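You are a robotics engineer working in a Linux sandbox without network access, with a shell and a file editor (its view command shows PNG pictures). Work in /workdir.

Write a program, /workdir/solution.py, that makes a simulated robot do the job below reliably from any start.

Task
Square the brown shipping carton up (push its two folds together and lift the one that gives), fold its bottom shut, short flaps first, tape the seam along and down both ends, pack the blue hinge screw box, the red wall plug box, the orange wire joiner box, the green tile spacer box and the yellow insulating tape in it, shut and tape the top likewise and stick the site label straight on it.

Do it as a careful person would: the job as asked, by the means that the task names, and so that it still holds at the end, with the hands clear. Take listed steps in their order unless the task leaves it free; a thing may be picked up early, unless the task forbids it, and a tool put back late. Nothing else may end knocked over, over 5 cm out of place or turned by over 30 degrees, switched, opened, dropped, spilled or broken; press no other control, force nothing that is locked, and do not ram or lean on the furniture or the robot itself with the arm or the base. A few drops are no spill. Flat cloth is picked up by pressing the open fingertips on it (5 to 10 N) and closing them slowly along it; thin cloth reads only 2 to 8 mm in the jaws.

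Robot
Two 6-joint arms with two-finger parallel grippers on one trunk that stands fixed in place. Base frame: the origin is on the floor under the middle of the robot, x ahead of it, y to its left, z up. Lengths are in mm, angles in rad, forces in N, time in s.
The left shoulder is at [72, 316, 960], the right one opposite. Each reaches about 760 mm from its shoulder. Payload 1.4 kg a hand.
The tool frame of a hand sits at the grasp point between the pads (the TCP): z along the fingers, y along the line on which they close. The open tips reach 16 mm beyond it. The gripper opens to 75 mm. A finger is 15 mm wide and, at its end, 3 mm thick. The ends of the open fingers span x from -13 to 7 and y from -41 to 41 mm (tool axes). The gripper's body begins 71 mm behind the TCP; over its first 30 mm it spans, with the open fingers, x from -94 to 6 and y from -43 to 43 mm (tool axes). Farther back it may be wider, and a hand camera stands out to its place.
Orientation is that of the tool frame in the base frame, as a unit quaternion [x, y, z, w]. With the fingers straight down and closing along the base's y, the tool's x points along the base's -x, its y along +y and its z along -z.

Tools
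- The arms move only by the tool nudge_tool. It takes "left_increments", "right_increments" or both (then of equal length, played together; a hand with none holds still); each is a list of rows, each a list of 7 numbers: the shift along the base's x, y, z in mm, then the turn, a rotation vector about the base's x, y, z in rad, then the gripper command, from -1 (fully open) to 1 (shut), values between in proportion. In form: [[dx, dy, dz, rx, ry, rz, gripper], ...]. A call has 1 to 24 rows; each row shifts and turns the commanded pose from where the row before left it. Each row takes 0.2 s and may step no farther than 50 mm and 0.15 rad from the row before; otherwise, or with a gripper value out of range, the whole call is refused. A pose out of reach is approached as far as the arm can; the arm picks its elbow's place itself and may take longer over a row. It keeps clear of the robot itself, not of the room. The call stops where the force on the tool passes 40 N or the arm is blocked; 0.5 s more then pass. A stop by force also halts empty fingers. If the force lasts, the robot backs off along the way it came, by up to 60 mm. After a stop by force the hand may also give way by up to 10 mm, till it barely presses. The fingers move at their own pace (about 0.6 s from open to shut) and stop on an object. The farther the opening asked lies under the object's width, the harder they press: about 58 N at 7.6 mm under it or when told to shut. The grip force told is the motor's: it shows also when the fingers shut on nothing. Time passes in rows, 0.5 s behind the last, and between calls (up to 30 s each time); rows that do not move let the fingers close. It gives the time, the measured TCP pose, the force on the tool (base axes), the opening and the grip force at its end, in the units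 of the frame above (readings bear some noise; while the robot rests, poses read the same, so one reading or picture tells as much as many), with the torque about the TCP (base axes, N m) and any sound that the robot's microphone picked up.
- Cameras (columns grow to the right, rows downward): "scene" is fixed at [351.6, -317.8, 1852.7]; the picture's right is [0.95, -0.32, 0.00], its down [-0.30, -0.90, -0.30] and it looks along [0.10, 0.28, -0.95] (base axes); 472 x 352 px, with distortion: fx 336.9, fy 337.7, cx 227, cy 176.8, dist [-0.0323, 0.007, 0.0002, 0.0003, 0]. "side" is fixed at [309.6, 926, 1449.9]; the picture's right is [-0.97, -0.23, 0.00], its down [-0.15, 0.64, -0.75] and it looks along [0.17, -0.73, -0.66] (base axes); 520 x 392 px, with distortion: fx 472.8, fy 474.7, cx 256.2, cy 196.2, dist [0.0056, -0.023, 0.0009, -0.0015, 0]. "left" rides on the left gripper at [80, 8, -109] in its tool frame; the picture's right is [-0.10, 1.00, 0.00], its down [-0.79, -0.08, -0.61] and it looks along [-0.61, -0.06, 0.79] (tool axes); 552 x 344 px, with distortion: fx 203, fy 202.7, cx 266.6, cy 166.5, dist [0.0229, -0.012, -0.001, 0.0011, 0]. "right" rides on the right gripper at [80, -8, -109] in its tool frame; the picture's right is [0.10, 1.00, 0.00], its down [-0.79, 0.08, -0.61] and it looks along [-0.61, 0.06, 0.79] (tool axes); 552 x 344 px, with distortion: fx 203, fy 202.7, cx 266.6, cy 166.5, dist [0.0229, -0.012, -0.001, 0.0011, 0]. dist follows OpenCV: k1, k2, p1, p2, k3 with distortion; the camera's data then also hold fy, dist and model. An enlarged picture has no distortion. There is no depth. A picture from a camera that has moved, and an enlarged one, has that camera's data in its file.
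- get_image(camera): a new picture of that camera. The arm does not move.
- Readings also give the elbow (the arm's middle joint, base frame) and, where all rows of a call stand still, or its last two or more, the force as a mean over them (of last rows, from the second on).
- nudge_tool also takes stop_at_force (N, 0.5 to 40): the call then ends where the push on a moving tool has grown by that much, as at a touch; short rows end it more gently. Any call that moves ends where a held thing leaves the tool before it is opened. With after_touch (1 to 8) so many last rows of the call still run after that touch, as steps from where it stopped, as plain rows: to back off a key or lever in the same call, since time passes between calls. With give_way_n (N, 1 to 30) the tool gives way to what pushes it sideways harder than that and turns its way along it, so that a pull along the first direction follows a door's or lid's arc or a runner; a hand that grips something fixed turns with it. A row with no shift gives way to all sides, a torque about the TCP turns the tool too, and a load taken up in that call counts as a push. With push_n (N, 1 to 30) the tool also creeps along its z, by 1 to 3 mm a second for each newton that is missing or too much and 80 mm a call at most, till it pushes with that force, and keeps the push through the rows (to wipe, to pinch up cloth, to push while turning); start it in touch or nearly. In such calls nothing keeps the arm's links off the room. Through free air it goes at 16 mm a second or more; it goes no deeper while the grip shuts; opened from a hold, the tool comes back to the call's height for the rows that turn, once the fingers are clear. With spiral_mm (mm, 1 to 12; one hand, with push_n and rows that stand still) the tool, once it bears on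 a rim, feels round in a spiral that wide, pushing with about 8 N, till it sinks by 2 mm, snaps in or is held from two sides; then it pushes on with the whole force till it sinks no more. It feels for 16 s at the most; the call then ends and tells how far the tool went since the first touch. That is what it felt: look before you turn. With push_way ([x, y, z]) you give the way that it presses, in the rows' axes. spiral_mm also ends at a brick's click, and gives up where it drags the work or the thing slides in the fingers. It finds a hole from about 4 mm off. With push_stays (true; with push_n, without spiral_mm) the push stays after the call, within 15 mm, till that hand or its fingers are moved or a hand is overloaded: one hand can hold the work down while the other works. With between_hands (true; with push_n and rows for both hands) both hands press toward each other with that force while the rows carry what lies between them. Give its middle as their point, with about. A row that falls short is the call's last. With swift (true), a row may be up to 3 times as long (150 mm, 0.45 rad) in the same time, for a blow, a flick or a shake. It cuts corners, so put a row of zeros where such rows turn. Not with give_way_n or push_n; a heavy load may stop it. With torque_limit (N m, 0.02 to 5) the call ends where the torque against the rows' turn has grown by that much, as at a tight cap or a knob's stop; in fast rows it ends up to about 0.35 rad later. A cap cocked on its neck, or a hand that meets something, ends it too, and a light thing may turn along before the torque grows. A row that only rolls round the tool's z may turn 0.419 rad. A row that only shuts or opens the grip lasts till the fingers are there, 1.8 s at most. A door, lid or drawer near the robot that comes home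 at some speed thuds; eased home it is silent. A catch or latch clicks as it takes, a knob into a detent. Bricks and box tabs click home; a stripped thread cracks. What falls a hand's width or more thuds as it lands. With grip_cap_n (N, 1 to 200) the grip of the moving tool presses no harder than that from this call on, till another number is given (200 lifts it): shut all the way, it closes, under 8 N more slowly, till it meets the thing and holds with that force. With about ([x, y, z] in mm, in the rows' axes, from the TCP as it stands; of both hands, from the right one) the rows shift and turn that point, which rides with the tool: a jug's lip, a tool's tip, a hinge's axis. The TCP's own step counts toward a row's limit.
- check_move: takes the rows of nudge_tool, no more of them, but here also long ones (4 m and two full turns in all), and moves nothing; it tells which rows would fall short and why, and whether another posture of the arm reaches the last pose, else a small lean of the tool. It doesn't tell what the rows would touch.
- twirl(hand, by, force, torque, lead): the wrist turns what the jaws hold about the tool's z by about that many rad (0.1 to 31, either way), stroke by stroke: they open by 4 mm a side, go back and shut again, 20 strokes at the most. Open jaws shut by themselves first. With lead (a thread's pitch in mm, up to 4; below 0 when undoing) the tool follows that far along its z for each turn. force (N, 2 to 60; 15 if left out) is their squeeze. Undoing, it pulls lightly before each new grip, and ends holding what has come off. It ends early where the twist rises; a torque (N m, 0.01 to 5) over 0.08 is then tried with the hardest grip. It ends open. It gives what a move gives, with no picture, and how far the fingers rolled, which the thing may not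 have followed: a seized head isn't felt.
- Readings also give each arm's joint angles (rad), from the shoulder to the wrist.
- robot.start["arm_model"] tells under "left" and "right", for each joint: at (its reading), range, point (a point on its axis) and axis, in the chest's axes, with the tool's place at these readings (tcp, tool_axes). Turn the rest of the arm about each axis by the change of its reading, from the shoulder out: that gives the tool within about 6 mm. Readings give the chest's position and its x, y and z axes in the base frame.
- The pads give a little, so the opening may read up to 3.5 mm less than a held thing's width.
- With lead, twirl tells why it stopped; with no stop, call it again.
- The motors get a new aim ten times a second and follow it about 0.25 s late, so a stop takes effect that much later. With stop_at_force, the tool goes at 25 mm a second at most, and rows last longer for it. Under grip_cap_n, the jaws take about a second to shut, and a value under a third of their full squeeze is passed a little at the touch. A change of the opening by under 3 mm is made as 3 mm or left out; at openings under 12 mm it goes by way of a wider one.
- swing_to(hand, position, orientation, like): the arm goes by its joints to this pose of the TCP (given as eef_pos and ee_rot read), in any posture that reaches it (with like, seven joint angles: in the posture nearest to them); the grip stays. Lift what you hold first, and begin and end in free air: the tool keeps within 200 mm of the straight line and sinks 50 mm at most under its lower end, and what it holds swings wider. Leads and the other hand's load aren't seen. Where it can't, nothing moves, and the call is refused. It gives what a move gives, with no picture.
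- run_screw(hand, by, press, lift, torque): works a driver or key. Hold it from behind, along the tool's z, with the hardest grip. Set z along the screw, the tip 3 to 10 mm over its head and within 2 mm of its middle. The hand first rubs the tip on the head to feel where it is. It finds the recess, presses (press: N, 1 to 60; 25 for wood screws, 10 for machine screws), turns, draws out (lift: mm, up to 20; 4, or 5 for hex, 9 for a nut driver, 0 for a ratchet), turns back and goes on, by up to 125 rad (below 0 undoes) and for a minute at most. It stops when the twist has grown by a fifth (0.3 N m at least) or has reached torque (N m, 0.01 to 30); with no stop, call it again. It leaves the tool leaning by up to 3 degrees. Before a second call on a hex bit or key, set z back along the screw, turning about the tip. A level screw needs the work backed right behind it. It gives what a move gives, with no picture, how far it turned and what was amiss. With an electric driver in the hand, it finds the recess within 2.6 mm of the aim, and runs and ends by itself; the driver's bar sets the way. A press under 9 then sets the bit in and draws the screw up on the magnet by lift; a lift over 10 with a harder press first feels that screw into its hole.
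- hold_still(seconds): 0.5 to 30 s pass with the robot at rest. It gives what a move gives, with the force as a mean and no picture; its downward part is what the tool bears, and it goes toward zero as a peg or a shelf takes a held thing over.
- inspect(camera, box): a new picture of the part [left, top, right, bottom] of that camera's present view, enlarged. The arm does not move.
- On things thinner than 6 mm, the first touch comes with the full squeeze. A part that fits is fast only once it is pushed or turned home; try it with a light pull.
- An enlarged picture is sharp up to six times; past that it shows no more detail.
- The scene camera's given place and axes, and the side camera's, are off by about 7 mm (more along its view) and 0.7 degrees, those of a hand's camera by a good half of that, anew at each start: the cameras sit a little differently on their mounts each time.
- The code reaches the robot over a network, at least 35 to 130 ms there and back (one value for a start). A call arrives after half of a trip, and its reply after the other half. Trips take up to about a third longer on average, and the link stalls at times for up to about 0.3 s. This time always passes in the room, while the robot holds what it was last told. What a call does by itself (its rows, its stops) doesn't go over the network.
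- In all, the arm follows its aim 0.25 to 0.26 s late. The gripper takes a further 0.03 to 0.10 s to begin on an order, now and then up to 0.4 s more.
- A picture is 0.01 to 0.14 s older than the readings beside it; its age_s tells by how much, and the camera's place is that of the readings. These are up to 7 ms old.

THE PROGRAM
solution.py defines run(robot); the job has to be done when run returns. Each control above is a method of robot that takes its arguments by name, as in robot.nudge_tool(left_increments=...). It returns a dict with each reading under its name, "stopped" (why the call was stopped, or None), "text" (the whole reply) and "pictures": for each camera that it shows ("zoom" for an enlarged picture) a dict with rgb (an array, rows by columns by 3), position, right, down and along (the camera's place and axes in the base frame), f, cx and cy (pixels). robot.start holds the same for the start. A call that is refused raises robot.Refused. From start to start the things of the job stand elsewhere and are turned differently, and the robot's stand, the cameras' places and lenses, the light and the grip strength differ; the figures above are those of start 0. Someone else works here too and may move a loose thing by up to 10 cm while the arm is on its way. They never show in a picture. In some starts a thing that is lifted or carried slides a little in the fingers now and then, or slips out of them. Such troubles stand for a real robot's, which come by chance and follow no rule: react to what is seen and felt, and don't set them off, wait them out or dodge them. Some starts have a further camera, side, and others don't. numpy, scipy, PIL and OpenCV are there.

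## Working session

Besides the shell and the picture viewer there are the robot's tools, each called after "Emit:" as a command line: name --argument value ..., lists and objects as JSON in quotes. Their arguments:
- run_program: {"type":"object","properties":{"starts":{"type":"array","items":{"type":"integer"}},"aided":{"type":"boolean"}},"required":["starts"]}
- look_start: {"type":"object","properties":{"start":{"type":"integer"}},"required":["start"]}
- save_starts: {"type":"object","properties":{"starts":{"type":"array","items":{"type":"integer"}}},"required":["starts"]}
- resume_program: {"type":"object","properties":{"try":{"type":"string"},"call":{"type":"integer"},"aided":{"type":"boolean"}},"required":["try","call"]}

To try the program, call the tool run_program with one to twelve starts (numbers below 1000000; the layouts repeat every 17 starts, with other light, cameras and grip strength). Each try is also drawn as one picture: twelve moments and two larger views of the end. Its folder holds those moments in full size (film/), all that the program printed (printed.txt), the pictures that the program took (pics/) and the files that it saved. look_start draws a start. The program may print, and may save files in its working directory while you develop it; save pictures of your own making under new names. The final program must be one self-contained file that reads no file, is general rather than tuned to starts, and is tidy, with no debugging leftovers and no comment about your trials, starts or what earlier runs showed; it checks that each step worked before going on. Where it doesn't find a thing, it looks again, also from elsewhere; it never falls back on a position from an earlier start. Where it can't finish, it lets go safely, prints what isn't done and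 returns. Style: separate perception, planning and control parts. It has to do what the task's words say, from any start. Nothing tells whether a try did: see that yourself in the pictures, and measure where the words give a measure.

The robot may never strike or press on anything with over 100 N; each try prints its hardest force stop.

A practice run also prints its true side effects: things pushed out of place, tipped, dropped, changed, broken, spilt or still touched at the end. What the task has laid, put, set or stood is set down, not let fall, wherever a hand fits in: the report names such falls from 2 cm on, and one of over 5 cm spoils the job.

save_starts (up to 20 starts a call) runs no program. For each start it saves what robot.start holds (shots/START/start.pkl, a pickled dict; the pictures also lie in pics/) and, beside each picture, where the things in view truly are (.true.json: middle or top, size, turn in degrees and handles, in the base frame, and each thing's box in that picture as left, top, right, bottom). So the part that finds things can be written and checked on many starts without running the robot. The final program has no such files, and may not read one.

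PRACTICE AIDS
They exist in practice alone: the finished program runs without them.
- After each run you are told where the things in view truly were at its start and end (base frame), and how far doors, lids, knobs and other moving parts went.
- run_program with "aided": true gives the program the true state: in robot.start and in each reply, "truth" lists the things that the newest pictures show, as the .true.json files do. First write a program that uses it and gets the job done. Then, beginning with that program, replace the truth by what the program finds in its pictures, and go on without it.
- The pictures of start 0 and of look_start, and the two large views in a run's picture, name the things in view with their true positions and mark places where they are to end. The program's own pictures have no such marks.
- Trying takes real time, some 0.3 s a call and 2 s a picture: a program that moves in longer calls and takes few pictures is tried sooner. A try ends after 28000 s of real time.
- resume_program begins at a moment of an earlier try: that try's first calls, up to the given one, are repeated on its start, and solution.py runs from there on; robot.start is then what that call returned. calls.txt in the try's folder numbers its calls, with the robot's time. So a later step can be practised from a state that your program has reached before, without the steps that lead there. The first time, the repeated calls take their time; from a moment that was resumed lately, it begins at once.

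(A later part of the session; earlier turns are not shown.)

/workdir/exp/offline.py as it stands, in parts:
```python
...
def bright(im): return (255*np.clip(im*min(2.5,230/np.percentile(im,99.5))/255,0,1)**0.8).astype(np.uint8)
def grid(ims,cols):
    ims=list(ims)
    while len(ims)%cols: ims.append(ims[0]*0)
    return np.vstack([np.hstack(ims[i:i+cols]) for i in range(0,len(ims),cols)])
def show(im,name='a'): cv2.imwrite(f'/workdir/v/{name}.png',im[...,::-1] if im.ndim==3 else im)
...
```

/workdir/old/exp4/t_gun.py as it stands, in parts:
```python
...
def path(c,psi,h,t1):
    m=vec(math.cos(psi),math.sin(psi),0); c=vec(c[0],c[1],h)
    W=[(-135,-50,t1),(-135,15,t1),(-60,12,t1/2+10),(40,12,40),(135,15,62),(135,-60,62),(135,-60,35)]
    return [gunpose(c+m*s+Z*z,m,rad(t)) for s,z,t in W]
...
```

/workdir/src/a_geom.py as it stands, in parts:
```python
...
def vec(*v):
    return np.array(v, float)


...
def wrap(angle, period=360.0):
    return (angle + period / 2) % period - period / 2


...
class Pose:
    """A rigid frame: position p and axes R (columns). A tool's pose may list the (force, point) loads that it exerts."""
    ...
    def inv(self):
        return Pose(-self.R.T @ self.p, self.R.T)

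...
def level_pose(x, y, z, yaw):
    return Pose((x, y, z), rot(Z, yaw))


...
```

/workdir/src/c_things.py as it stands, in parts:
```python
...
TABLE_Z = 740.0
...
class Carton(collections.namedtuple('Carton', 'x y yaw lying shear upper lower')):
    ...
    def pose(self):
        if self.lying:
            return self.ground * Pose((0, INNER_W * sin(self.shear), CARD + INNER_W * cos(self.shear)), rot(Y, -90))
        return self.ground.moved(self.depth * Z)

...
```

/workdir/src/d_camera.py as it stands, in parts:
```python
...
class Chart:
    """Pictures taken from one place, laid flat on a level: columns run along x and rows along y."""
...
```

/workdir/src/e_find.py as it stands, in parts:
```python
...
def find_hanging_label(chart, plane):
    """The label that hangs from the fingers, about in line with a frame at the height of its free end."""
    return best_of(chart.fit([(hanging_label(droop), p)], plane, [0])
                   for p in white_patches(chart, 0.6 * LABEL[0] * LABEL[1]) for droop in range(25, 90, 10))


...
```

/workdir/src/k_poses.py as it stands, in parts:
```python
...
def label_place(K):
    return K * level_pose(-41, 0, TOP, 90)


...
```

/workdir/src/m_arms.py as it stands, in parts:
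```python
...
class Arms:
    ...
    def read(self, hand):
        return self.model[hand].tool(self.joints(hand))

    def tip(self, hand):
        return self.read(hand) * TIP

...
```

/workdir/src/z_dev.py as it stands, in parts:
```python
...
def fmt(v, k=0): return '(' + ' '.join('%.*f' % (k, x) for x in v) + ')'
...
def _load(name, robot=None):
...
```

```bash
cd /workdir && awk '/^def sight_label/{on=1} on' src/p_steps.py | head -150; awk '/^def find_hanging_label/{on=1} on' src/e_find.py | head -60
```

```text
def sight_label(w):
    """Looks at the label on its feeder from the hand; if it is not there, at that whole side of the table."""
    for _ in range(3):
        aimed = w.room.feeder
        view = w.look('right', aimed * lattice(170, 130), enlarged=False)
        found = find_label(Chart([view], aimed.p[:2] - 200, aimed.p[:2] + 200, LABEL_Z, step=1.0))
        if found.misfit < WELL_SEEN:
            w.room.feeder = found.pose
            return found.pose
        w.room.feeder = w.search('right', find_label, LABEL_Z) or aimed
    raise Trouble('the label is not on its feeder')


def peel_label(w, place):
    """Pinches the label's free end, short of the feeder's lip, and peels it off upward."""
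    arms, feeder = w.arms, sight_label(w)
    pitch, azimuth = label_approach(w.space('right', w.room.boxes(without=('feeder', 'carton'))), feeder, place)
    arms.grip({'left': 0, 'right': 30})
    before = on_label_end(feeder, LABEL_GRIP + 3 * w.attempt, 0, azimuth, pitch, 35)
    w.travel('right', before)
    arms.settle('right', before)
    arms.shift('right', 35 * before.R[:, 2], step=10)
    for _ in range(4):
        arms.grip({'right': 0}, cap=20, rows=6)
        if arms.width('right') < 2.5:
            w.label_hold = azimuth, pitch
            return arms.shift('right', 110 * Z, step=8, loose=True)
        arms.grip({'right': 30}, rows=3)
        arms.shift('right', -6 * feeder.R[:, 0])
    raise Trouble('the fingers do not shut on the label')


def straightened(w, place):
    """The place to aim at for the label, which hangs from the fingers over it, to come to lie straight in that place."""
    plane = level_pose(*place.p[:2], w.arms.tip('right')[2] + 10, place.yaw)
    label, misfit = find_hanging_label(w.eyes.chart('scene', plane.p, 110, plane.p[2] - 35), plane)
    off = plane.inv() * label if misfit < WELL_SEEN else Pose()
    if abs(off.yaw) > 20 or abs(off.p[1]) > 30:
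        off = Pose()
    turn = off.yaw ** 3 / (off.yaw ** 2 + 9)  # a turn of a degree or two is mostly the picture's noise
    return place * level_pose(off.p[0], 0, 0, 0) * level_pose(*off.p[:2], 0, turn + LABEL_VEER).inv()


def dab_label(w, place, *spots):
    """Presses the label on with the left fingertips, at these distances from its middle."""
    w.arms.go('left', [on_label(place, x, 0, z, press) for x in spots for z, press in ((20, 0), (2, 6), (2, 6), (20, 0))], step=15)


def lay_label(w, place):
    """Lays the held label in its place; the left hand presses its one half on and holds it while the right one lets go."""
    arms, (azimuth, pitch) = w.arms, w.label_hold
    arms.load['right'] = Load(Pose(), vec(0, 0, 50, 65)[None], TIP, 0.0)
    over = on_label_end(place, LABEL_GRIP + 15, 102, azimuth, pitch)
    w.travel('right', over)
    arms.settle('right', over)
    aim = straightened(w, place)
    over = on_label_end(aim, LABEL_GRIP + 15, 102, azimuth, pitch)
    arms.go('right', over, step=8, turn=3)
    arms.settle('right', over)
    aim = aim.moved(arms.goal['right'].p - over.p)
    arms.load['right'] = None
    arms.go('right', [on_label_end(aim, LABEL_GRIP + x, z, azimuth, pitch) for x, z in ((15, 55), (7, 38), (2, 20), (0, 9))], step=8)
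    w.travel('left', on_label(place, 45, 0, 40))
    dab_label(w, place, 45, 25)
    arms.go('left', [on_label(place, 5, 0, 20), on_label(place, 5, 0, 2, 8)], step=15)
    w.label_hold, w.label_half_on = None, True
    arms.grip({'right': 14}, rows=3)
    arms.go('right', [on_label_end(aim, x, z, azimuth, pitch) for x, z in ((-55, 14), (-100, 14), (-120, 40))], step=6, loose=True)
    arms.go('left', on_label(place, 5, 0, 20))


def stick_label(w):
    """Takes the label, lays it on the carton and presses it on, or does what is left of that."""
    place = label_place(w.carton().pose)
    if w.label_half_on:
        w.travel('left', on_label(place, 5, 0, 40))
        dab_label(w, place, 5)
    else:
        if not w.label_hold:
            peel_label(w, place)
        lay_label(w, place)
    dab_label(w, place, -12, -30, -48)
    w.label_half_on = False
    w.arms.go('left', on_label(place, -48, 0, 60))


def labelled(w):
    if w.label_hold or w.label_half_on:
        return False
    carton = w.carton()
    top = carton.pose * (lattice(2 * FLANK, 2 * END) + TOP * Z)
    found = find_label(Chart([w.see('left', top)], top.min(0)[:2] - 10, top.max(0)[:2] + 10, top[0, 2], step=1.0))
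    if found.misfit > 2 * WELL_SEEN:
        return False
    require(abs(wrap(found.pose.yaw - label_place(carton.pose).yaw, 180)) < 10, 'the label is stuck on askew')
    return True
def find_hanging_label(chart, plane):
    """The label that hangs from the fingers, about in line with a frame at the height of its free end."""
    return best_of(chart.fit([(hanging_label(droop), p)], plane, [0])
                   for p in white_patches(chart, 0.6 * LABEL[0] * LABEL[1]) for droop in range(25, 90, 10))


def find_board(chart):
    """The middle of the white instruction board's foot, x pointing behind it."""
    blue = chart.rgb[..., 2]
    table, fits = np.median(blue[chart.coloured(8, 35, 30)]), []
    for level in (1.2, 1.35, 1.5, 1.7):
        for patch in chart.patches((blue > level * table) & (chart.points[..., 0] > 480), 25000, close=6, thin=16):
            outline = cv2.approxPolyDP(patch, 5, True)[:, 0].astype(float)
            sides = [(a, b) for a, b in zip(outline, np.roll(outline, 1, 0)) if abs(b[1] - a[1]) > 200]
            for a, b in sorted(sides, key=lambda s: s[0][0] + s[1][0])[:1]:
                yaw = wrap(deg(math.atan2(a[0] - b[0], b[1] - a[1])), 180)
                fits.append((level_pose(*(a + b) / 2, TABLE_Z, yaw), abs(norm(b - a) - 405) / 15))
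    return best_of(fits)


def tape_cells(K, hand):
    """Middles of the 20 mm lengths of tape that a hand's half of the carton needs: along the seam, and down the end."""
    s = SIDE[hand]
    return K * np.array([(0, s * y, TOP) for y in range(10, 120, 20)]), K * np.array([(0, s * END, TOP - z) for z in (12, 30, 48)])


def shows_tape(view, K, cells):
    """Whether every cell differs in hue or gloss from the bare card to either side of it."""
    along = unit(cells[1] - cells[0])

    def colours(across):
        points = cells[:, None] + np.array([x * K.R[:, 0] + t * along for x in across for t in (-3, 0, 3)])
        return np.median(np.log(view.sample(points)[0] + 5.0), 1)

    red, green, blue = (colours((-15, -12, -9, 9, 12, 15)) - (colours((34, 37, 40)) + colours((-34, -37, -40))) / 2).T
    return bool(np.all(np.abs(red - green) + 0.5 * np.abs(green - blue) + 0.25 * np.abs(green) > 0.06))
```

```bash
cd /workdir && cat exp/offline.py && cat exp/g15.py && ls runs | tail -30 | tr '\n' ' ' && ls runs/112_start227 | tr '\n' ' ' | cut -c1-3000; grep -n "LABEL\|hanging_label" src/c_things.py src/k_poses.py src/n_work.py
```

```text
import glob,pickle,json,sys,os
for f in sorted(glob.glob('/workdir/src/[a-y]_*.py')): exec(compile(open(f).read(),f,'exec'))
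np.set_printoptions(precision=1,suppress=True,linewidth=200)
def start(s): return pickle.load(open(f'/workdir/shots/{s}/start.pkl','rb'))
def truth(s):
    T={}
    for f in glob.glob(f'/workdir/shots/{s}/pics/*.true.json'):
        for t in json.load(open(f))['things']: T[t['name'].replace('brown shipping ','')]=t
    return T
def rundir(n): return glob.glob('/workdir/runs/%03d_*'%n)[0]
def bright(im): return (255*np.clip(im*min(2.5,230/np.percentile(im,99.5))/255,0,1)**0.8).astype(np.uint8)
def grid(ims,cols):
    ims=list(ims)
    while len(ims)%cols: ims.append(ims[0]*0)
    return np.vstack([np.hstack(ims[i:i+cols]) for i in range(0,len(ims),cols)])
def show(im,name='a'): cv2.imwrite(f'/workdir/v/{name}.png',im[...,::-1] if im.ndim==3 else im)
def snaps(n,pat=''):
    return [pickle.load(open(f,'rb')) for f in sorted(glob.glob(rundir(n)+'/s[0-9]*%s*.pkl'%pat))]
def rpose(rd,h): return Pose(rd[h+'_eef_pos'],Rotation.from_quat(rd[h+'_ee_rot']).as_matrix())
def draw_balls(im,v,B,k=1,col=(0,255,0)):
    uv=v.project(B[:,:3]); d=(v.pose.inv()*B[:,:3])[:,2]
    for (a,b),dd,r in zip(uv,d,B[:,3]):
        if dd>10: cv2.circle(im,(int((a+.5)*k),int((b+.5)*k)),max(1,int(k*r*v.K[0,0]/dd)),col,1)

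def snaps2(n,s,pat=''):
    return [pickle.load(open(f,'rb')) for f in sorted(glob.glob('/workdir/runs/%03d_start%d/s[0-9]*%s*.pkl'%(n,s,pat)))]
def draw_boxes(v,boxes,hidden=None,k=2,col=(0,255,0),im=None):
    if im is None: im=cv2.resize(bright(v.rgb),None,fx=k,fy=k,interpolation=cv2.INTER_CUBIC)
    P=box_edges(boxes,14); ok=in_sight(v.pose.p,P[:,2],boxes,hidden)
    for u in (v.project(P[ok,2])+.5)*k-.5: cv2.circle(im,(int(u[0]*8),int(u[1]*8)),8,col,-1,cv2.LINE_AA,3)
    return im
_src=open('/workdir/src/z_dev.py').read()
exec(_src[_src.index('def _load'):_src.index('def _key')]); exec(_src[_src.index('def fmt'):_src.index('def where')]); exec(_src[_src.index('def true_carton'):_src.index('class Spy')])
def pics(run,pat=''): return [dict(_load(f),file=f) for f in sorted(glob.glob('/workdir/runs/%s*/p[0-9]*.pkl'%run)) if re.search(pat,os.path.basename(f))]
Room.gun_zone=None
_st = straightened
def _label_truth():
    l, c = SPY.truth['site label'], SPY.truth['carton inside']; return '%s yaw %.0f' % (fmt(np.subtract(l['centre'], c['top'])[:2]), wrap(l['yaw'] - c['yaw'], 90))
def straightened(w, place):
    aim = _st(w, place); d = aim.inv() * place; log('   LABEL seen off', fmt(d.p), '%.1f' % d.yaw, 'true', _label_truth()); return aim
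_lb = labelled
def labelled(w):
    r = _lb(w); log('   LABEL at', _label_truth(), r); return r
STEPS[26] = STEPS[26]._replace(done=labelled)
_gr = Arms.grip
def _grip(self, openings, cap=None, rows=1):
    look = LABEL_SNAPS and cap == 20 and list(openings) == ['right']
    if look: SPY.snap('open', 'right')
    _gr(self, openings, cap, rows)
    if look: SPY.snap('shut', 'right')
Arms.grip = _grip
108_start144 108_start145 108_start146 108_start148 109_start139 110_start139 111_start204 111_start205 111_start206 111_start207 111_start208 111_start209 111_start210 111_start211 111_start212 111_start213 111_start214 111_start215 112_start216 112_start217 112_start218 112_start219 112_start220 112_start221 112_start222 112_start223 112_start224 112_start225 112_start226 112_start227 calls.txt ck_0.0_12578.pkl ck_110.8_10334.pkl ck_1124.2_10338.pkl ck_1201.1_10362.pkl ck_168.8_10352.pkl ck_201.4_10321.pkl ck_229.4_10365.pkl ck_257.3_10296.pkl ck_284.4_10318.pkl ck_342.9_10349.pkl ck_514.7_10343.pkl ck_546.9_10318.pkl ck_577.0_10344.pkl ck_617.5_10358.pkl ck_658.6_10352.pkl ck_707.1_10362.pkl ck_76.0_12706.pkl ck_761.2_10380.pkl ck_798.2_10349.pkl ck_838.6_10362.pkl ck_870.3_10345.pkl ck_897.8_10324.pkl ck_957.7_10342.pkl film film.png hist.pkl log.txt p0005_survey_scene.pkl p0006_survey_scene.pkl p0007_survey_scene.pkl p0008_survey_scene.pkl p0009_survey_scene.pkl p0010_survey_scene.pkl p0011_survey_scene.pkl p0014_look_round_left.pkl p0017_look_round_left.pkl p0020_look_round_left.pkl p0023_look_round_left.pkl p0026_look_round_left.pkl p0029_look_round_left.pkl p0034_look_round_left.pkl p0039_look_round_right.pkl p0042_look_round_right.pkl p0045_look_round_right.pkl p0048_look_round_right.pkl p0051_look_round_right.pkl p0054_look_round_right.pkl p0059_look_round_right.pkl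 p0078_views_scene.pkl p0101_views_scene.pkl p0117_views_scene.pkl p0140_views_scene.pkl p0161_views_scene.pkl p0178_views_scene.pkl p0193_views_scene.pkl p0234_views_scene.pkl p0239_sight_gun_right.pkl p0264_views_scene.pkl p0267_held_gun_scene.pkl p0294_views_scene.pkl p0297_held_gun_scene.pkl p0328_held_gun_scene.pkl p0347_sight_gun_right.pkl p0352_views_scene.pkl p0353_<genexpr>_scene.pkl p0356_<genexpr>_right.pkl p0357_<genexpr>_scene.pkl p0360_<genexpr>_left.pkl p0365_views_scene.pkl p0388_views_scene.pkl p0411_views_scene.pkl p0416_approach_goods_left.pkl p0439_views_scene.pkl p0440_shows_at_scene.pkl p0445_approach_goods_left.pkl p0468_views_scene.pkl p0469_shows_at_scene.pkl p0474_approach_goods_left.pkl p0477_approach_goods_left.pkl p0506_views_scene.pkl p0521_approach_goods_left.pkl p0524_approach_goods_left.pkl p0545_views_scene.pkl p0546_shows_at_scene.pkl p0551_approach_goods_left.pkl p0572_views_scene.pkl p0573_shows_at_scene.pkl p0578_approach_goods_left.pkl p0601_views_scene.pkl p0602_shows_at_scene.pkl p0619_views_scene.pkl p0634_views_scene.pkl p0675_views_scene.pkl p0680_sight_gun_right.pkl p0707_views_scene.pkl p0710_held_gun_scene.pkl p0737_views_scene.pkl p0740_held_gun_scene.pkl p0771_held_gun_scene.pkl p0790_sight_gun_right.pkl p0795_views_scene.pkl p0796_<genexpr>_scene.pkl p0799_<genexpr>_right.pkl p0800_<genexpr>_scene.pkl p0803_<genexpr>_left.pkl p0808_views_scene.pkl p0809_labelled_scene.pkl p0812_sight_label_right.pkl p0835_straightened_scene.pkl p0864_views_scene.pkl p0865_labelled_scene.pkl p0870_sight_gun_right.pkl pics printed.txt s0498_fail_side.png solution.py 
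src/c_things.py:108:LABEL, LABEL_Z = (114, 76, 0.2), 815.0
src/c_things.py:111:def hanging_label(droop):
src/c_things.py:114:    x, z = LABEL[0] / 12 * np.cumsum([np.append(0, np.cos(slopes)), np.append(0, -np.sin(slopes))], 1)
src/c_things.py:115:    return np.array([(a - x[-1] / 2, side * (LABEL[1] - 3) / 2, b) for a, b in zip(x, z) for side in (-1, 1)])
src/k_poses.py:190:LABEL_GRIP = -41.0  # how far along the label, from its middle, the fingertips reach
src/k_poses.py:191:LABEL_VEER = 1.3    # by how many degrees the label turns as it is laid down
src/k_poses.py:348:        poses = [on_label_end(feeder, LABEL_GRIP, z, azimuth, pitch, back) for z, back in ((0, 35), (0, 0), (110, 0))]
src/n_work.py:57:            yield [self.look(hand, lattice(160, 160) + (x, y, LABEL_Z), enlarged=False)]
```

```bash
cd /workdir && cat src/d_camera.py && sed -n 170,192p src/e_find.py
```

```text
# ======================================================================================
# PERCEPTION: pictures
# ======================================================================================
class View:
    """A picture with the pinhole camera that took it."""

    def __init__(self, picture, pose=None):
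        self.rgb = np.ascontiguousarray(picture['rgb'])
        axes = np.column_stack([picture['right'], picture['down'], picture['along']])
        self.pose = pose or Pose(picture['position'], Rotation.from_matrix(axes).as_matrix())
        self.K = np.array([[picture['f'], 0, picture['cx']], [0, picture.get('fy', picture['f']), picture['cy']], [0, 0, 1.]])
        self.dist = np.array(picture.get('dist', np.zeros(5)), float)
        self.size = np.array(self.rgb.shape[1::-1])

    def seen_from(self, pose):
        view = copy.copy(self)
        view.pose = pose
        return view

    def project(self, points):
        c = self.pose.inv() * points
        depth = np.maximum(c[..., 2], 1e-3)
        x, y = np.clip(c[..., 0] / depth, -9, 9), np.clip(c[..., 1] / depth, -9, 9)
        k1, k2, p1, p2 = self.dist[:4]
        r2 = np.minimum(x * x + y * y, 2.8)
        g = 1 + k1 * r2 + k2 * r2 * r2
        u = x * g + 2 * p1 * x * y + p2 * (r2 + 2 * x * x)
        v = y * g + p1 * (r2 + 2 * y * y) + 2 * p2 * x * y
        return np.stack([self.K[0, 0] * u + self.K[0, 2], self.K[1, 1] * v + self.K[1, 2]], -1)

    def normalised(self, pixels):
        return cv2.undistortPoints(pixels.reshape(-1, 1, 2), self.K, self.dist).reshape(pixels.shape)

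    def inside(self, pixels, margin=0):
        return np.all((pixels >= margin) & (pixels <= self.size - 1 - margin), -1)

    def sample(self, points):
        """Colours at a 2-D array of points in space, and which of the points the picture shows."""
        pixels = self.project(points).astype(np.float32)
        seen = self.inside(pixels, 1) & ((points - self.pose.p) @ self.pose.R[:, 2] > 20)
        return cv2.remap(self.rgb, pixels[..., 0], pixels[..., 1], cv2.INTER_LINEAR), seen

    def window(self, points):
        """The box of pixels, shaped like the picture, that holds the points."""
        pixels = self.project(points)
        low, high = pixels.min(0), pixels.max(0)
        half = np.clip(((high - low) / self.size).max(), 1 / 6, 1) * self.size / 2
        middle = np.clip((low + high) / 2, half, self.size - half)
        return [int(round(v)) for v in (*(middle - half), *(middle + half))]


def disc(radius):
    return cv2.getStructuringElement(cv2.MORPH_ELLIPSE, (2 * round(radius) + 1,) * 2)


DIRECTIONS = ring((0, 0, 0), 1)[:, :2]


class Chart:
    """Pictures taken from one place, laid flat on a level: columns run along x and rows along y."""

    def __init__(self, views, low, high, z, step=1.25):
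        self.eye, self.low, self.z, self.step = views[0].pose.p, np.array(low, float), z, step
        x, y = np.meshgrid(np.arange(low[0], high[0], step), np.arange(low[1], high[1], step))
        self.points = np.dstack([x, y, np.full_like(x, z)])
        self.paint(views)

    def paint(self, views):
        self.rgb = np.zeros(self.points.shape, np.uint8)
        for view in views:
            colours, seen = view.sample(self.points)
            self.rgb[seen] = colours[seen]
        self.hsv = cv2.cvtColor(cv2.GaussianBlur(self.rgb, (0, 0), 0.8), cv2.COLOR_RGB2HSV).astype(np.int16)

    def coloured(self, low, high, saturation):
        hue = (self.hsv[..., 0] - low) % 180
        return (hue <= high - low) & (self.hsv[..., 1] >= saturation) & (self.hsv[..., 2] > 25)

    def patches(self, mask, least, close=3.0, thin=2.0):
        """Convex outlines (x, y) of the mask's patches of at least that area, the largest first."""
        mask = cv2.morphologyEx(mask.astype(np.uint8), cv2.MORPH_CLOSE, disc(close / self.step))
        cv2.drawContours(mask, cv2.findContours(mask, cv2.RETR_EXTERNAL, cv2.CHAIN_APPROX_SIMPLE)[0], -1, 1, cv2.FILLED)
        mask = cv2.morphologyEx(mask, cv2.MORPH_OPEN, disc(thin / self.step))
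        hulls = [cv2.convexHull(c) for c in cv2.findContours(mask, cv2.RETR_EXTERNAL, cv2.CHAIN_APPROX_SIMPLE)[0]]
        hulls = [(self.low + self.step * h[:, 0]).astype(np.float32) for h in hulls]
        return sorted((h for h in hulls if cv2.contourArea(h) >= least), key=cv2.contourArea, reverse=True)

    def shadow(self, points):
        """Where points in space show on the chart."""
        return self.eye[:2] + (points - self.eye)[..., :2] * ((self.eye[2] - self.z) / np.maximum(self.eye[2] - points[..., 2:], 20))

    def fit(self, pairs, plane, yaws):
        """The pose, slid and turned in a plane, that lays each shape's outline on its patch, and the misfit in mm."""
        reach = [(patch @ DIRECTIONS.T).max(0) for _, patch in pairs]

        def place(x):
            return plane * level_pose(x[0], x[1], 0, x[2])

        def misfit(x):
            gaps = np.concatenate([(self.shadow(place(x) * shape) @ DIRECTIONS.T).max(0) - r for (shape, _), r in zip(pairs, reach)])
            return gaps - np.clip(np.median(gaps), -1.5, 1.5)

        x, y, _ = plane.inv() * (*pairs[0][1].mean(0), self.z)
        best = min((least_squares(misfit, [x, y, yaw], loss='cauchy') for yaw in yaws), key=lambda r: r.cost)
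        return place(best.x), float(np.sqrt(np.mean(best.fun ** 2)))

    def overlay(self, outlines, agreements):
        """Paints convex shapes in space, each in a numbered colour, over one another; sums how well the chart agrees, and how well it could."""
        shadows = [(self.shadow(points) - self.low) / self.step for _, points in outlines]
        low, high = np.clip([np.vstack(shadows).min(0), np.vstack(shadows).max(0) + 2], 0, self.rgb.shape[1::-1]).astype(int)
        painted = np.full((high - low)[::-1] + 1, 255, np.uint8)
        for (colour, _), shadow in zip(outlines, shadows):
            cv2.fillConvexPoly(painted, cv2.convexHull(np.round(16 * (shadow - low)).astype(np.int32)), colour, shift=4)
        spots = [agreement[low[1]:high[1], low[0]:high[0]][painted[:-1, :-1] == colour] for colour, agreement in enumerate(agreements)]
        return vec(*map(np.sum, spots)), vec(*map(len, spots))

def find_held_gun(chart, expected):
    """The gun seen edge on; it can have slid and turned only in the plane between the fingers."""
    guns = [expected.turned(rot(expected.R[:, 1], turn), expected * (-30 * X)) for turn in (-20, 0, 20)]
    return match_gun(chart, gun_colours(chart), [(gun, gun * Pose(100 * X, rot(X, 90))) for gun in guns])


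def white_patches(chart, area):
    """The light patches that are nearest to that area."""
    blue = cv2.GaussianBlur(chart.rgb[..., 2], (0, 0), 0.8)
    patches = [p for level in range(70, 250, 15) for p in chart.patches(blue > level, 0.6 * area, close=4, thin=7)]
    return sorted(patches, key=lambda p: abs(cv2.contourArea(p) - area))[:8]


def find_label(chart):
    """The white label, on a chart at its own height; its free end is the one toward the robot."""
    shape = corners(vec(*LABEL) - (3, 3, 0))
    return best_of(chart.fit([(shape, p)], Pose(chart.z * Z), [wrap(long_way(p), 180)]) for p in white_patches(chart, LABEL[0] * LABEL[1]))


def find_hanging_label(chart, plane):
    """The label that hangs from the fingers, about in line with a frame at the height of its free end."""
    return best_of(chart.fit([(hanging_label(droop), p)], plane, [0])
```

```bash
cd /workdir && sed -n 106,118p src/c_things.py; sed -n 186,200p src/k_poses.py; awk '/^def on_label_end/{on=1} /^def label_approach/{on=1} on{print; n++} /^$/{if(on&&n>2){on=0;n=0}}' src/k_poses.py; ls runs/*/p*straightened_scene.pkl | wc -l; grep -h "LABEL" runs/11[12]_start*/log.txt | grep -v "at .* False" | cut -c1-120 | paste - - | cut -c1-170
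```

```text
# The label's frame has x along it, away from the free end that overhangs the feeder.
LABEL, LABEL_Z = (114, 76, 0.2), 815.0


def hanging_label(droop):
    """Points on the edges of a label that is held by its free end, at height zero, and whose other end slopes down by `droop`."""
    slopes = np.radians(np.interp(np.linspace(0, 1, 12), (0.1, 0.45, 1), (22, 0.85 * droop, droop)))
    x, z = LABEL[0] / 12 * np.cumsum([np.append(0, np.cos(slopes)), np.append(0, -np.sin(slopes))], 1)
    return np.array([(a - x[-1] / 2, side * (LABEL[1] - 3) / 2, b) for a, b in zip(x, z) for side in (-1, 1)])


def resting_gun(roll, slope):
GUN_SHOWN = Pose((450, -500, 960), rot(X, 80) @ rot(Y, 90)) * GUN_HELD.inv()  # the hand that holds it low, beside the carton and in sight
ROLLER_AIM = ((-END - 10, -110, 20, 110, END + 10), (5, 14, 7.5, 8.5, 11))  # along the seam: how far the soft wrist leaves the roller short
SWAY = {'right': 5.5, 'left': -4.5}  # how far a carton that stands on its flaps yields to the palm while that half is taped
ROLLER_SHIFTS = (0, 7, -7, 13, -13)  # across the seam: the first pass, and those that follow one that missed it
LABEL_GRIP = -41.0  # how far along the label, from its middle, the fingertips reach
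LABEL_VEER = 1.3    # by how many degrees the label turns as it is laid down


def gun_grip(gun):
    return level_pose(*gun.p, gun.yaw) * Pose(GUN_GRIP, heading(90))


def room_beside_handle(room, gun, opening):
    return Obstacles(room.boxes(without=('gun',))).clearance(placed(hand_balls(opening), gun_grip(gun)))

def on_label_end(label, x, z, azimuth, pitch=18.0, back=0.0):
    """The right hand's pinch on the label's free end."""
    return touch(label, (x, 0, z), heading(pitch, azimuth, 90), tip=vec(-3, 0, 16 + back))

def label_approach(space, feeder, place):
    """The pitch and the azimuth of the right hand that leave it room and reach at the feeder and at the carton."""
    def ease(way):
        pitch, azimuth = way
        poses = [on_label_end(feeder, LABEL_GRIP, z, azimuth, pitch, back) for z, back in ((0, 35), (0, 0), (110, 0))]
        poses += [on_label_end(place, x, z, azimuth, pitch) for x, z in ((-25, 102), (-40, 9), (-120, 40))]
        return min(space.ease(pose, 12) for pose in poses) - (pitch - 18) / 5 - abs(azimuth) / 20

53
   LABEL seen off (0 0 0) 1.3 true (-38 10) yaw 0	   LABEL at (-40 1) yaw -1 True
   LABEL seen off (0 0 0) 1.3 true (-40 2) yaw 6	   LABEL at (-44 -2) yaw 2 True
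   LABEL seen off (0 0 0) 1.3 true (-39 -3) yaw 0	   LABEL at (-41 -7) yaw -1 True
   LABEL seen off (0 -3 0) 1.3 true (-38 1) yaw 1	   LABEL at (-44 -7) yaw -1 True
   LABEL seen off (0 5 0) 1.4 true (-43 6) yaw 2	   LABEL at (-39 -4) yaw 0 True
   LABEL seen off (0 1 0) -0.2 true (-42 10) yaw 1	   LABEL at (-43 4) yaw 2 True
   LABEL seen off (0 -1 0) -2.5 true (-39 3) yaw -5	   LABEL at (-38 -2) yaw -3 True
   LABEL seen off (0 1 0) 1.3 true (-41 10) yaw 2	   LABEL at (-39 2) yaw 1 True
   LABEL seen off (0 -2 0) -0.1 true (-36 2) yaw 1	   LABEL at (-41 -6) yaw 1 True
   LABEL seen off (0 1 0) 1.3 true (-42 5) yaw 0	   LABEL at (-40 -4) yaw -1 True
   LABEL seen off (0 0 0) 1.3 true (-38 4) yaw 6	   LABEL at (-46 1) yaw 1 True
   LABEL seen off (0 4 0) 2.3 true (-44 1) yaw 5	   LABEL at (-41 -3) yaw 5 True
```

```bash
cd /workdir && export OMP_NUM_THREADS=1 && cat > exp/lab1.py <<'EOF'
exec(open('/workdir/exp/offline.py').read())
files=sorted(glob.glob('/workdir/runs/*/p*straightened_scene.pkl'))
out=[]
for f in files:
    try: d=_load(f)
    except Exception as e: print(f,e); continue
    T=d['truth']; l=T['site label']; c=T['carton inside']
    out.append((f,d))
print(len(out)); d=out[-1][1]; print(d.keys()); print(d['truth']['site label']); print(d['truth']['carton inside']); print(d['tools']); print(d['view'].size)
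EOF
python3 exp/lab1.py 2>&1 | cut -c1-400; sed -n 1,63p src/h_eyes.py
```

```text
53
dict_keys(['view', 'truth', 'balls', 'tools', 'room', 'guesses', 'widths'])
{'name': 'site label', 'centre': [386.0, -18.0, 914.0], 'size': [76.0, 114.0, 0.0], 'yaw': 7.0, 'tilt': 47, 'foot_top_z': [872.0, 956.0], 'n': 835}
{'name': 'brown shipping carton inside', 'top': [430.0, -19.0, 748.0], 'size': [228.0, 158.0], 'yaw': -88.0, 'n': 835}
{'left': <__main__.Pose object at 0x7fb96c0277d0>, 'right': <__main__.Pose object at 0x7fb96c027830>}
[472 351]


# ======================================================================================
# PERCEPTION: taking pictures
# ======================================================================================
class Eyes:
    """Takes pictures and finds the things in them. `body` tells where the arms are."""

    def __init__(self, robot, body):
        self.robot, self.body = robot, body
        self.lenses = {camera: View(robot.start['pictures'][camera]) for camera in ('scene', *HANDS)}
        self.scene = self.lenses['scene'].pose

    def place(self, camera):
        return self.scene if camera == 'scene' else self.body.read(camera) * self.body.model[camera].mount

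    def picture(self, camera, points=None):
        """A camera's whole picture, or the part of it that holds the points, enlarged."""
        pose = self.place(camera)
        if points is None:
            return View(self.robot.get_image(camera=camera)['pictures'][camera], pose)
        box = self.lenses[camera].seen_from(pose).window(points)
        return View(self.robot.inspect(camera=camera, box=box)['pictures']['zoom'], pose)

    def survey(self):
        """The scene camera's picture, then enlarged parts of it that cover the work."""
        tiles = [corners((340, 430, 0)) + (x, y, TABLE_Z) for x in (350, 650) for y in (400, -400, 0)]
        return [self.picture('scene', points) for points in [None] + tiles]

    def chart(self, camera, centre, reach, z=TABLE_Z):
        """A new chart of the surroundings of a point."""
        around = corners((2 * reach, 2 * reach, 0)) + (*centre[:2], z)
        view = self.picture(camera, around if camera == 'scene' else None)
        return Chart([view], around[0, :2], around[-1, :2], z, step=1.0)

    def hidden(self):
        """Balls round what of the robot may hide a thing from the scene camera."""
        return np.vstack([self.body.balls(hand) for hand in HANDS])

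    def carton(self, guesses):
        """The carton in the likeliest of the states that it may be in; it is sought farther afield if none fits well."""
        hidden = self.hidden()

        def views(cartons, margin):
            points = np.vstack([box.corners() for carton in cartons for box in carton.boxes()])
            return [self.picture('scene', np.vstack([points + margin, points - margin]))]

        close = views(guesses, 25)
        fits = [fit_carton(close, guess, hidden) for guess in guesses]
        carton, score = max(fits, key=lambda fit: fit[1] + 0.1 * (fit is fits[0] and fit[0].lying))
        for reach, doubtful in ((120, 1.0), (260, 0.85)):
            if score < doubtful:
                elsewhere = search_carton(views(guesses, reach - 10), guesses, hidden, reach)
                carton, score = max((carton, score), fit_carton(views([elsewhere], 25), elsewhere, hidden, 10), key=lambda fit: fit[1])
        require(score > 0.8, 'the carton is not to be made out')
        return carton

    def held_gun(self):
        """The tape gun in the frame of the hand that shows it, or None."""
        tool = self.body.read('right')
        middle = tool * GUN_HELD * GUN_MASS_CENTRE
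        pose, misfit = find_held_gun(self.chart('scene', middle, 190, middle[2]), tool * GUN_HELD)
        return tool.inv() * pose if misfit < 2 * WELL_SEEN else None
```

```bash
cd /workdir && export OMP_NUM_THREADS=1 && grep -n "def tip" -A4 src/m_arms.py src/g_calib.py | head; cat > exp/lab1.py <<'EOF'
exec(open('/workdir/exp/offline.py').read())
files=sorted(glob.glob('/workdir/runs/*/p*straightened_scene.pkl'))
ims=[];D=[]
for f in files:
    d=_load(f); T=d['truth']; l=T['site label']; c=T['carton inside']; v=d['view']
    run=f.split('/')[-2]
    cyaw=wrap(c['yaw']+90,180)
    tool=d['tools']['right']; tip=tool*vec(-3,0,16)
    place=label_place(level_pose(*c['top'][:2],TABLE_Z,c['yaw']+90))
    plane=level_pose(*place.p[:2],tip[2]+10,place.yaw)
    z=plane.p[2]-35
    ch=Chart([v],plane.p[:2]-110,plane.p[:2]+110,z,step=1.0)
    lab,mis=find_hanging_label(ch,plane)
    off=plane.inv()*lab if mis<99 else Pose()
    log=open(os.path.dirname(f)+'/log.txt').read()
    fin=re.findall(r'LABEL at \(.*?\) yaw (-?\d+) True',log); seen=re.findall(r'LABEL seen off \(.*?\) (-?[\d.]+)',log)
    ty=wrap(l['yaw']-c['yaw'],90)
    print(run,'true %+d tilt %d'%(ty,l['tilt']),'fit %+.1f mis %.1f'%(off.yaw,mis),'applied',seen,'final',fin,'eye',fmt(v.pose.p), 'tipz %.0f'%tip[2], l['foot_top_z'])
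    im=cv2.resize(bright(ch.rgb),None,fx=1.2,fy=1.2)
    cv2.putText(im,'%s %+d %+.1f'%(run.replace('_start','_'),ty,off.yaw),(2,14),0,0.45,(255,255,0),1)
    ims.append(im)
show(grid(ims[-24:],6))
EOF
rm -f v/a.png; python3 exp/lab1.py 2>&1 | cut -c1-200
```

```text
src/m_arms.py:37:    def tip(self, hand):
src/m_arms.py-38-        return self.read(hand) * TIP
src/m_arms.py-39-
src/m_arms.py-40-    def width(self, hand):
src/m_arms.py-41-        return self.reply[hand + '_grip_width']
086_start54 true -2 tilt 33 fit -4.6 mis 1.0 applied ['-5.0'] final ['3'] eye (101 77 1888) tipz 935 [881.0, 940.0]
087_start57 true +9 tilt 48 fit +8.7 mis 1.4 applied ['7.7'] final ['2'] eye (197 26 1913) tipz 936 [862.0, 945.0]
088_start64 true +8 tilt 47 fit -2.7 mis 5.2 applied ['-0.0'] final ['4'] eye (151 -21 1887) tipz 936 [856.0, 947.0]
090_start66 true +0 tilt 34 fit -2.0 mis 2.1 applied ['-1.2'] final ['2'] eye (211 -371 1863) tipz 946 [891.0, 953.0]
090_start68 true +2 tilt 37 fit +0.6 mis 1.2 applied ['-2.1'] final ['5'] eye (308 378 1816) tipz 946 [887.0, 955.0]
090_start69 true -2 tilt 44 fit +1.3 mis 0.8 applied ['0.8'] final ['-3'] eye (134 350 2190) tipz 946 [877.0, 955.0]
090_start70 true +1 tilt 34 fit +3.3 mis 1.1 applied ['3.4'] final ['-2'] eye (638 65 1874) tipz 948 [893.0, 951.0]
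090_start72 true +0 tilt 34 fit -2.7 mis 1.1 applied ['-2.8'] final ['3'] eye (234 -243 1872) tipz 947 [893.0, 950.0]
090_start73 true +3 tilt 48 fit +5.2 mis 1.4 applied ['5.5'] final ['-2'] eye (797 -61 2159) tipz 946 [873.0, 959.0]
090_start75 true +2 tilt 48 fit +2.7 mis 0.9 applied ['1.8'] final ['0'] eye (488 -149 1929) tipz 947 [874.0, 954.0]
090_start76 true +0 tilt 33 fit -2.7 mis 1.1 applied ['-3.0'] final ['4'] eye (290 -9 1928) tipz 948 [892.0, 952.0]
090_start77 true +0 tilt 33 fit -2.5 mis 1.3 applied ['-2.5'] final ['3'] eye (193 273 1873) tipz 948 [894.0, 951.0]
091_start71 true +1 tilt 34 fit -1.4 mis 3.2 applied ['-0.0'] final ['1'] eye (236 -343 1909) tipz 947 [892.0, 953.0]
095_start78 true +2 tilt 41 fit -0.3 mis 1.3 applied ['0.2'] final ['2'] eye (548 53 1895) tipz 947 [880.0, 955.0]
095_start79 true +5 tilt 43 fit +3.5 mis 5.2 applied ['-0.0'] final ['3'] eye (60 -174 1881) tipz 947 [875.0, 957.0]
095_start80 true +1 tilt 34 fit -1.7 mis 1.4 applied ['-2.6'] final ['4'] eye (247 199 1867) tipz 946 [890.0, 950.0]
095_start81 true +5 tilt 40 fit -0.5 mis 3.0 applied ['-0.5'] final ['5'] eye (127 323 1814) tipz 947 [880.0, 956.0]
095_start82 true +3 tilt 44 fit +2.6 mis 1.2 applied ['1.9'] final ['3'] eye (695 -44 1880) tipz 947 [877.0, 957.0]
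095_start83 true +1 tilt 34 fit -1.1 mis 1.9 applied ['-1.3'] final ['2'] eye (212 -303 1884) tipz 948 [891.0, 952.0]
095_start84 true +0 tilt 34 fit +0.5 mis 2.0 applied ['0.7'] final ['0'] eye (341 -59 1934) tipz 947 [894.0, 954.0]
095_start86 true -6 tilt 43 fit -5.7 mis 0.8 applied ['-5.3'] final ['0'] eye (-5 217 2187) tipz 947 [880.0, 955.0]
095_start87 true +1 tilt 34 fit +0.1 mis 0.7 applied ['0.1'] final ['2'] eye (545 181 1901) tipz 948 [892.0, 953.0]
095_start88 true -1 tilt 37 fit -2.2 mis 0.8 applied ['-2.2'] final ['1'] eye (404 101 1939) tipz 947 [890.0, 954.0]
095_start89 true -1 tilt 34 fit -1.3 mis 1.1 applied ['-1.2'] final ['1'] eye (211 -276 1871) tipz 948 [894.0, 951.0]
100_start90 true +4 tilt 47 fit +3.5 mis 4.9 applied ['1.3'] final ['6'] eye (126 -340 1827) tipz 948 [875.0, 959.0]
100_start92 true +0 tilt 47 fit +1.1 mis 1.1 applied ['1.7'] final ['0'] eye (576 55 1950) tipz 948 [874.0, 954.0]
100_start98 true +6 tilt 47 fit +6.8 mis 2.0 applied ['7.5'] final ['-1'] eye (34 -445 2151) tipz 947 [871.0, 954.0]
100_start99 true +3 tilt 44 fit -0.9 mis 4.0 applied ['1.3'] final ['3'] eye (39 -38 1871) tipz 948 [880.0, 958.0]
104_start112 true +0 tilt 43 fit -2.8 mis 1.7 applied ['0.4'] final ['1'] eye (67 -133 1878) tipz 949 [881.0, 955.0]
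104_start113 true +6 tilt 43 fit -2.2 mis 4.6 applied ['1.3'] final ['3'] eye (197 -17 1927) tipz 946 [875.0, 957.0]
104_start114 true +1 tilt 34 fit -2.1 mis 1.2 applied ['0.9'] final ['1'] eye (241 126 1871) tipz 947 [893.0, 954.0]
104_start115 true +4 tilt 47 fit +4.2 mis 2.4 applied ['4.4'] final ['-1'] eye (-0 83 1814) tipz 946 [870.0, 955.0]
104_start116 true +4 tilt 43 fit +1.4 mis 1.2 applied ['1.5'] final ['2'] eye (603 87 2196) tipz 950 [879.0, 958.0]
104_start117 true +0 tilt 34 fit -2.3 mis 3.4 applied ['1.3'] final ['-1'] eye (204 -376 1859) tipz 948 [892.0, 954.0]
104_start118 true +0 tilt 34 fit -0.4 mis 1.6 applied ['0.7'] final ['-1'] eye (229 153 1887) tipz 948 [893.0, 955.0]
104_start119 true +3 tilt 37 fit +1.3 mis 1.0 applied ['1.5'] final ['0'] eye (303 312 1831) tipz 947 [889.0, 955.0]
104_start120 true -3 tilt 43 fit -2.4 mis 0.8 applied ['-0.0'] final ['-3'] eye (83 377 2167) tipz 947 [879.0, 954.0]
104_start121 true +1 tilt 33 fit +0.1 mis 0.8 applied ['1.3'] final ['0'] eye (507 119 1898) tipz 949 [897.0, 956.0]
104_start122 true +2 tilt 36 fit -1.4 mis 3.1 applied ['1.3'] final ['0'] eye (-40 212 2205) tipz 947 [890.0, 957.0]
104_start123 true -1 tilt 33 fit -1.9 mis 1.1 applied ['0.8'] final ['-2'] eye (157 303 1854) tipz 948 [897.0, 953.0]
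105_start113 true +6 tilt 43 fit -1.8 mis 4.4 applied ['1.3'] final ['3'] eye (197 -17 1927) tipz 948 [876.0, 959.0]
112_start216 true +0 tilt 34 fit -1.0 mis 1.9 applied ['1.3'] final ['-1'] eye (155 -147 1842) tipz 947 [893.0, 952.0]
112_start217 true +6 tilt 43 fit +4.3 mis 4.1 applied ['1.3'] final ['2'] eye (49 0 1838) tipz 947 [875.0, 958.0]
112_start218 true +0 tilt 40 fit -6.4 mis 5.2 applied ['1.3'] final ['-1'] eye (233 -198 1891) tipz 947 [885.0, 959.0]
112_start219 true +1 tilt 33 fit +0.2 mis 1.2 applied ['1.3'] final ['-1'] eye (559 -146 1895) tipz 949 [896.0, 957.0]
112_start220 true +2 tilt 34 fit +1.7 mis 1.7 applied ['1.4'] final ['0'] eye (291 59 1861) tipz 947 [894.0, 954.0]
112_start221 true +1 tilt 37 fit -2.8 mis 1.5 applied ['-0.2'] final ['2'] eye (328 27 1881) tipz 945 [885.0, 953.0]
112_start222 true -5 tilt 43 fit -4.5 mis 0.7 applied ['-2.5'] final ['-3'] eye (278 333 1884) tipz 947 [879.0, 953.0]
112_start223 true +2 tilt 33 fit +0.2 mis 1.5 applied ['1.3'] final ['1'] eye (143 246 1848) tipz 948 [891.0, 952.0]
112_start224 true +1 tilt 37 fit -2.5 mis 2.4 applied ['-0.1'] final ['1'] eye (187 -133 1922) tipz 947 [888.0, 955.0]
112_start225 true +0 tilt 34 fit -2.3 mis 1.4 applied ['1.3'] final ['-1'] eye (94 326 1870) tipz 947 [896.0, 954.0]
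112_start226 true +6 tilt 47 fit -0.8 mis 4.5 applied ['1.3'] final ['1'] eye (204 -55 1878) tipz 948 [869.0, 958.0]
112_start227 true +5 tilt 47 fit +1.7 mis 1.7 applied ['2.3'] final ['5'] eye (177 299 1851) tipz 947 [872.0, 956.0]
```

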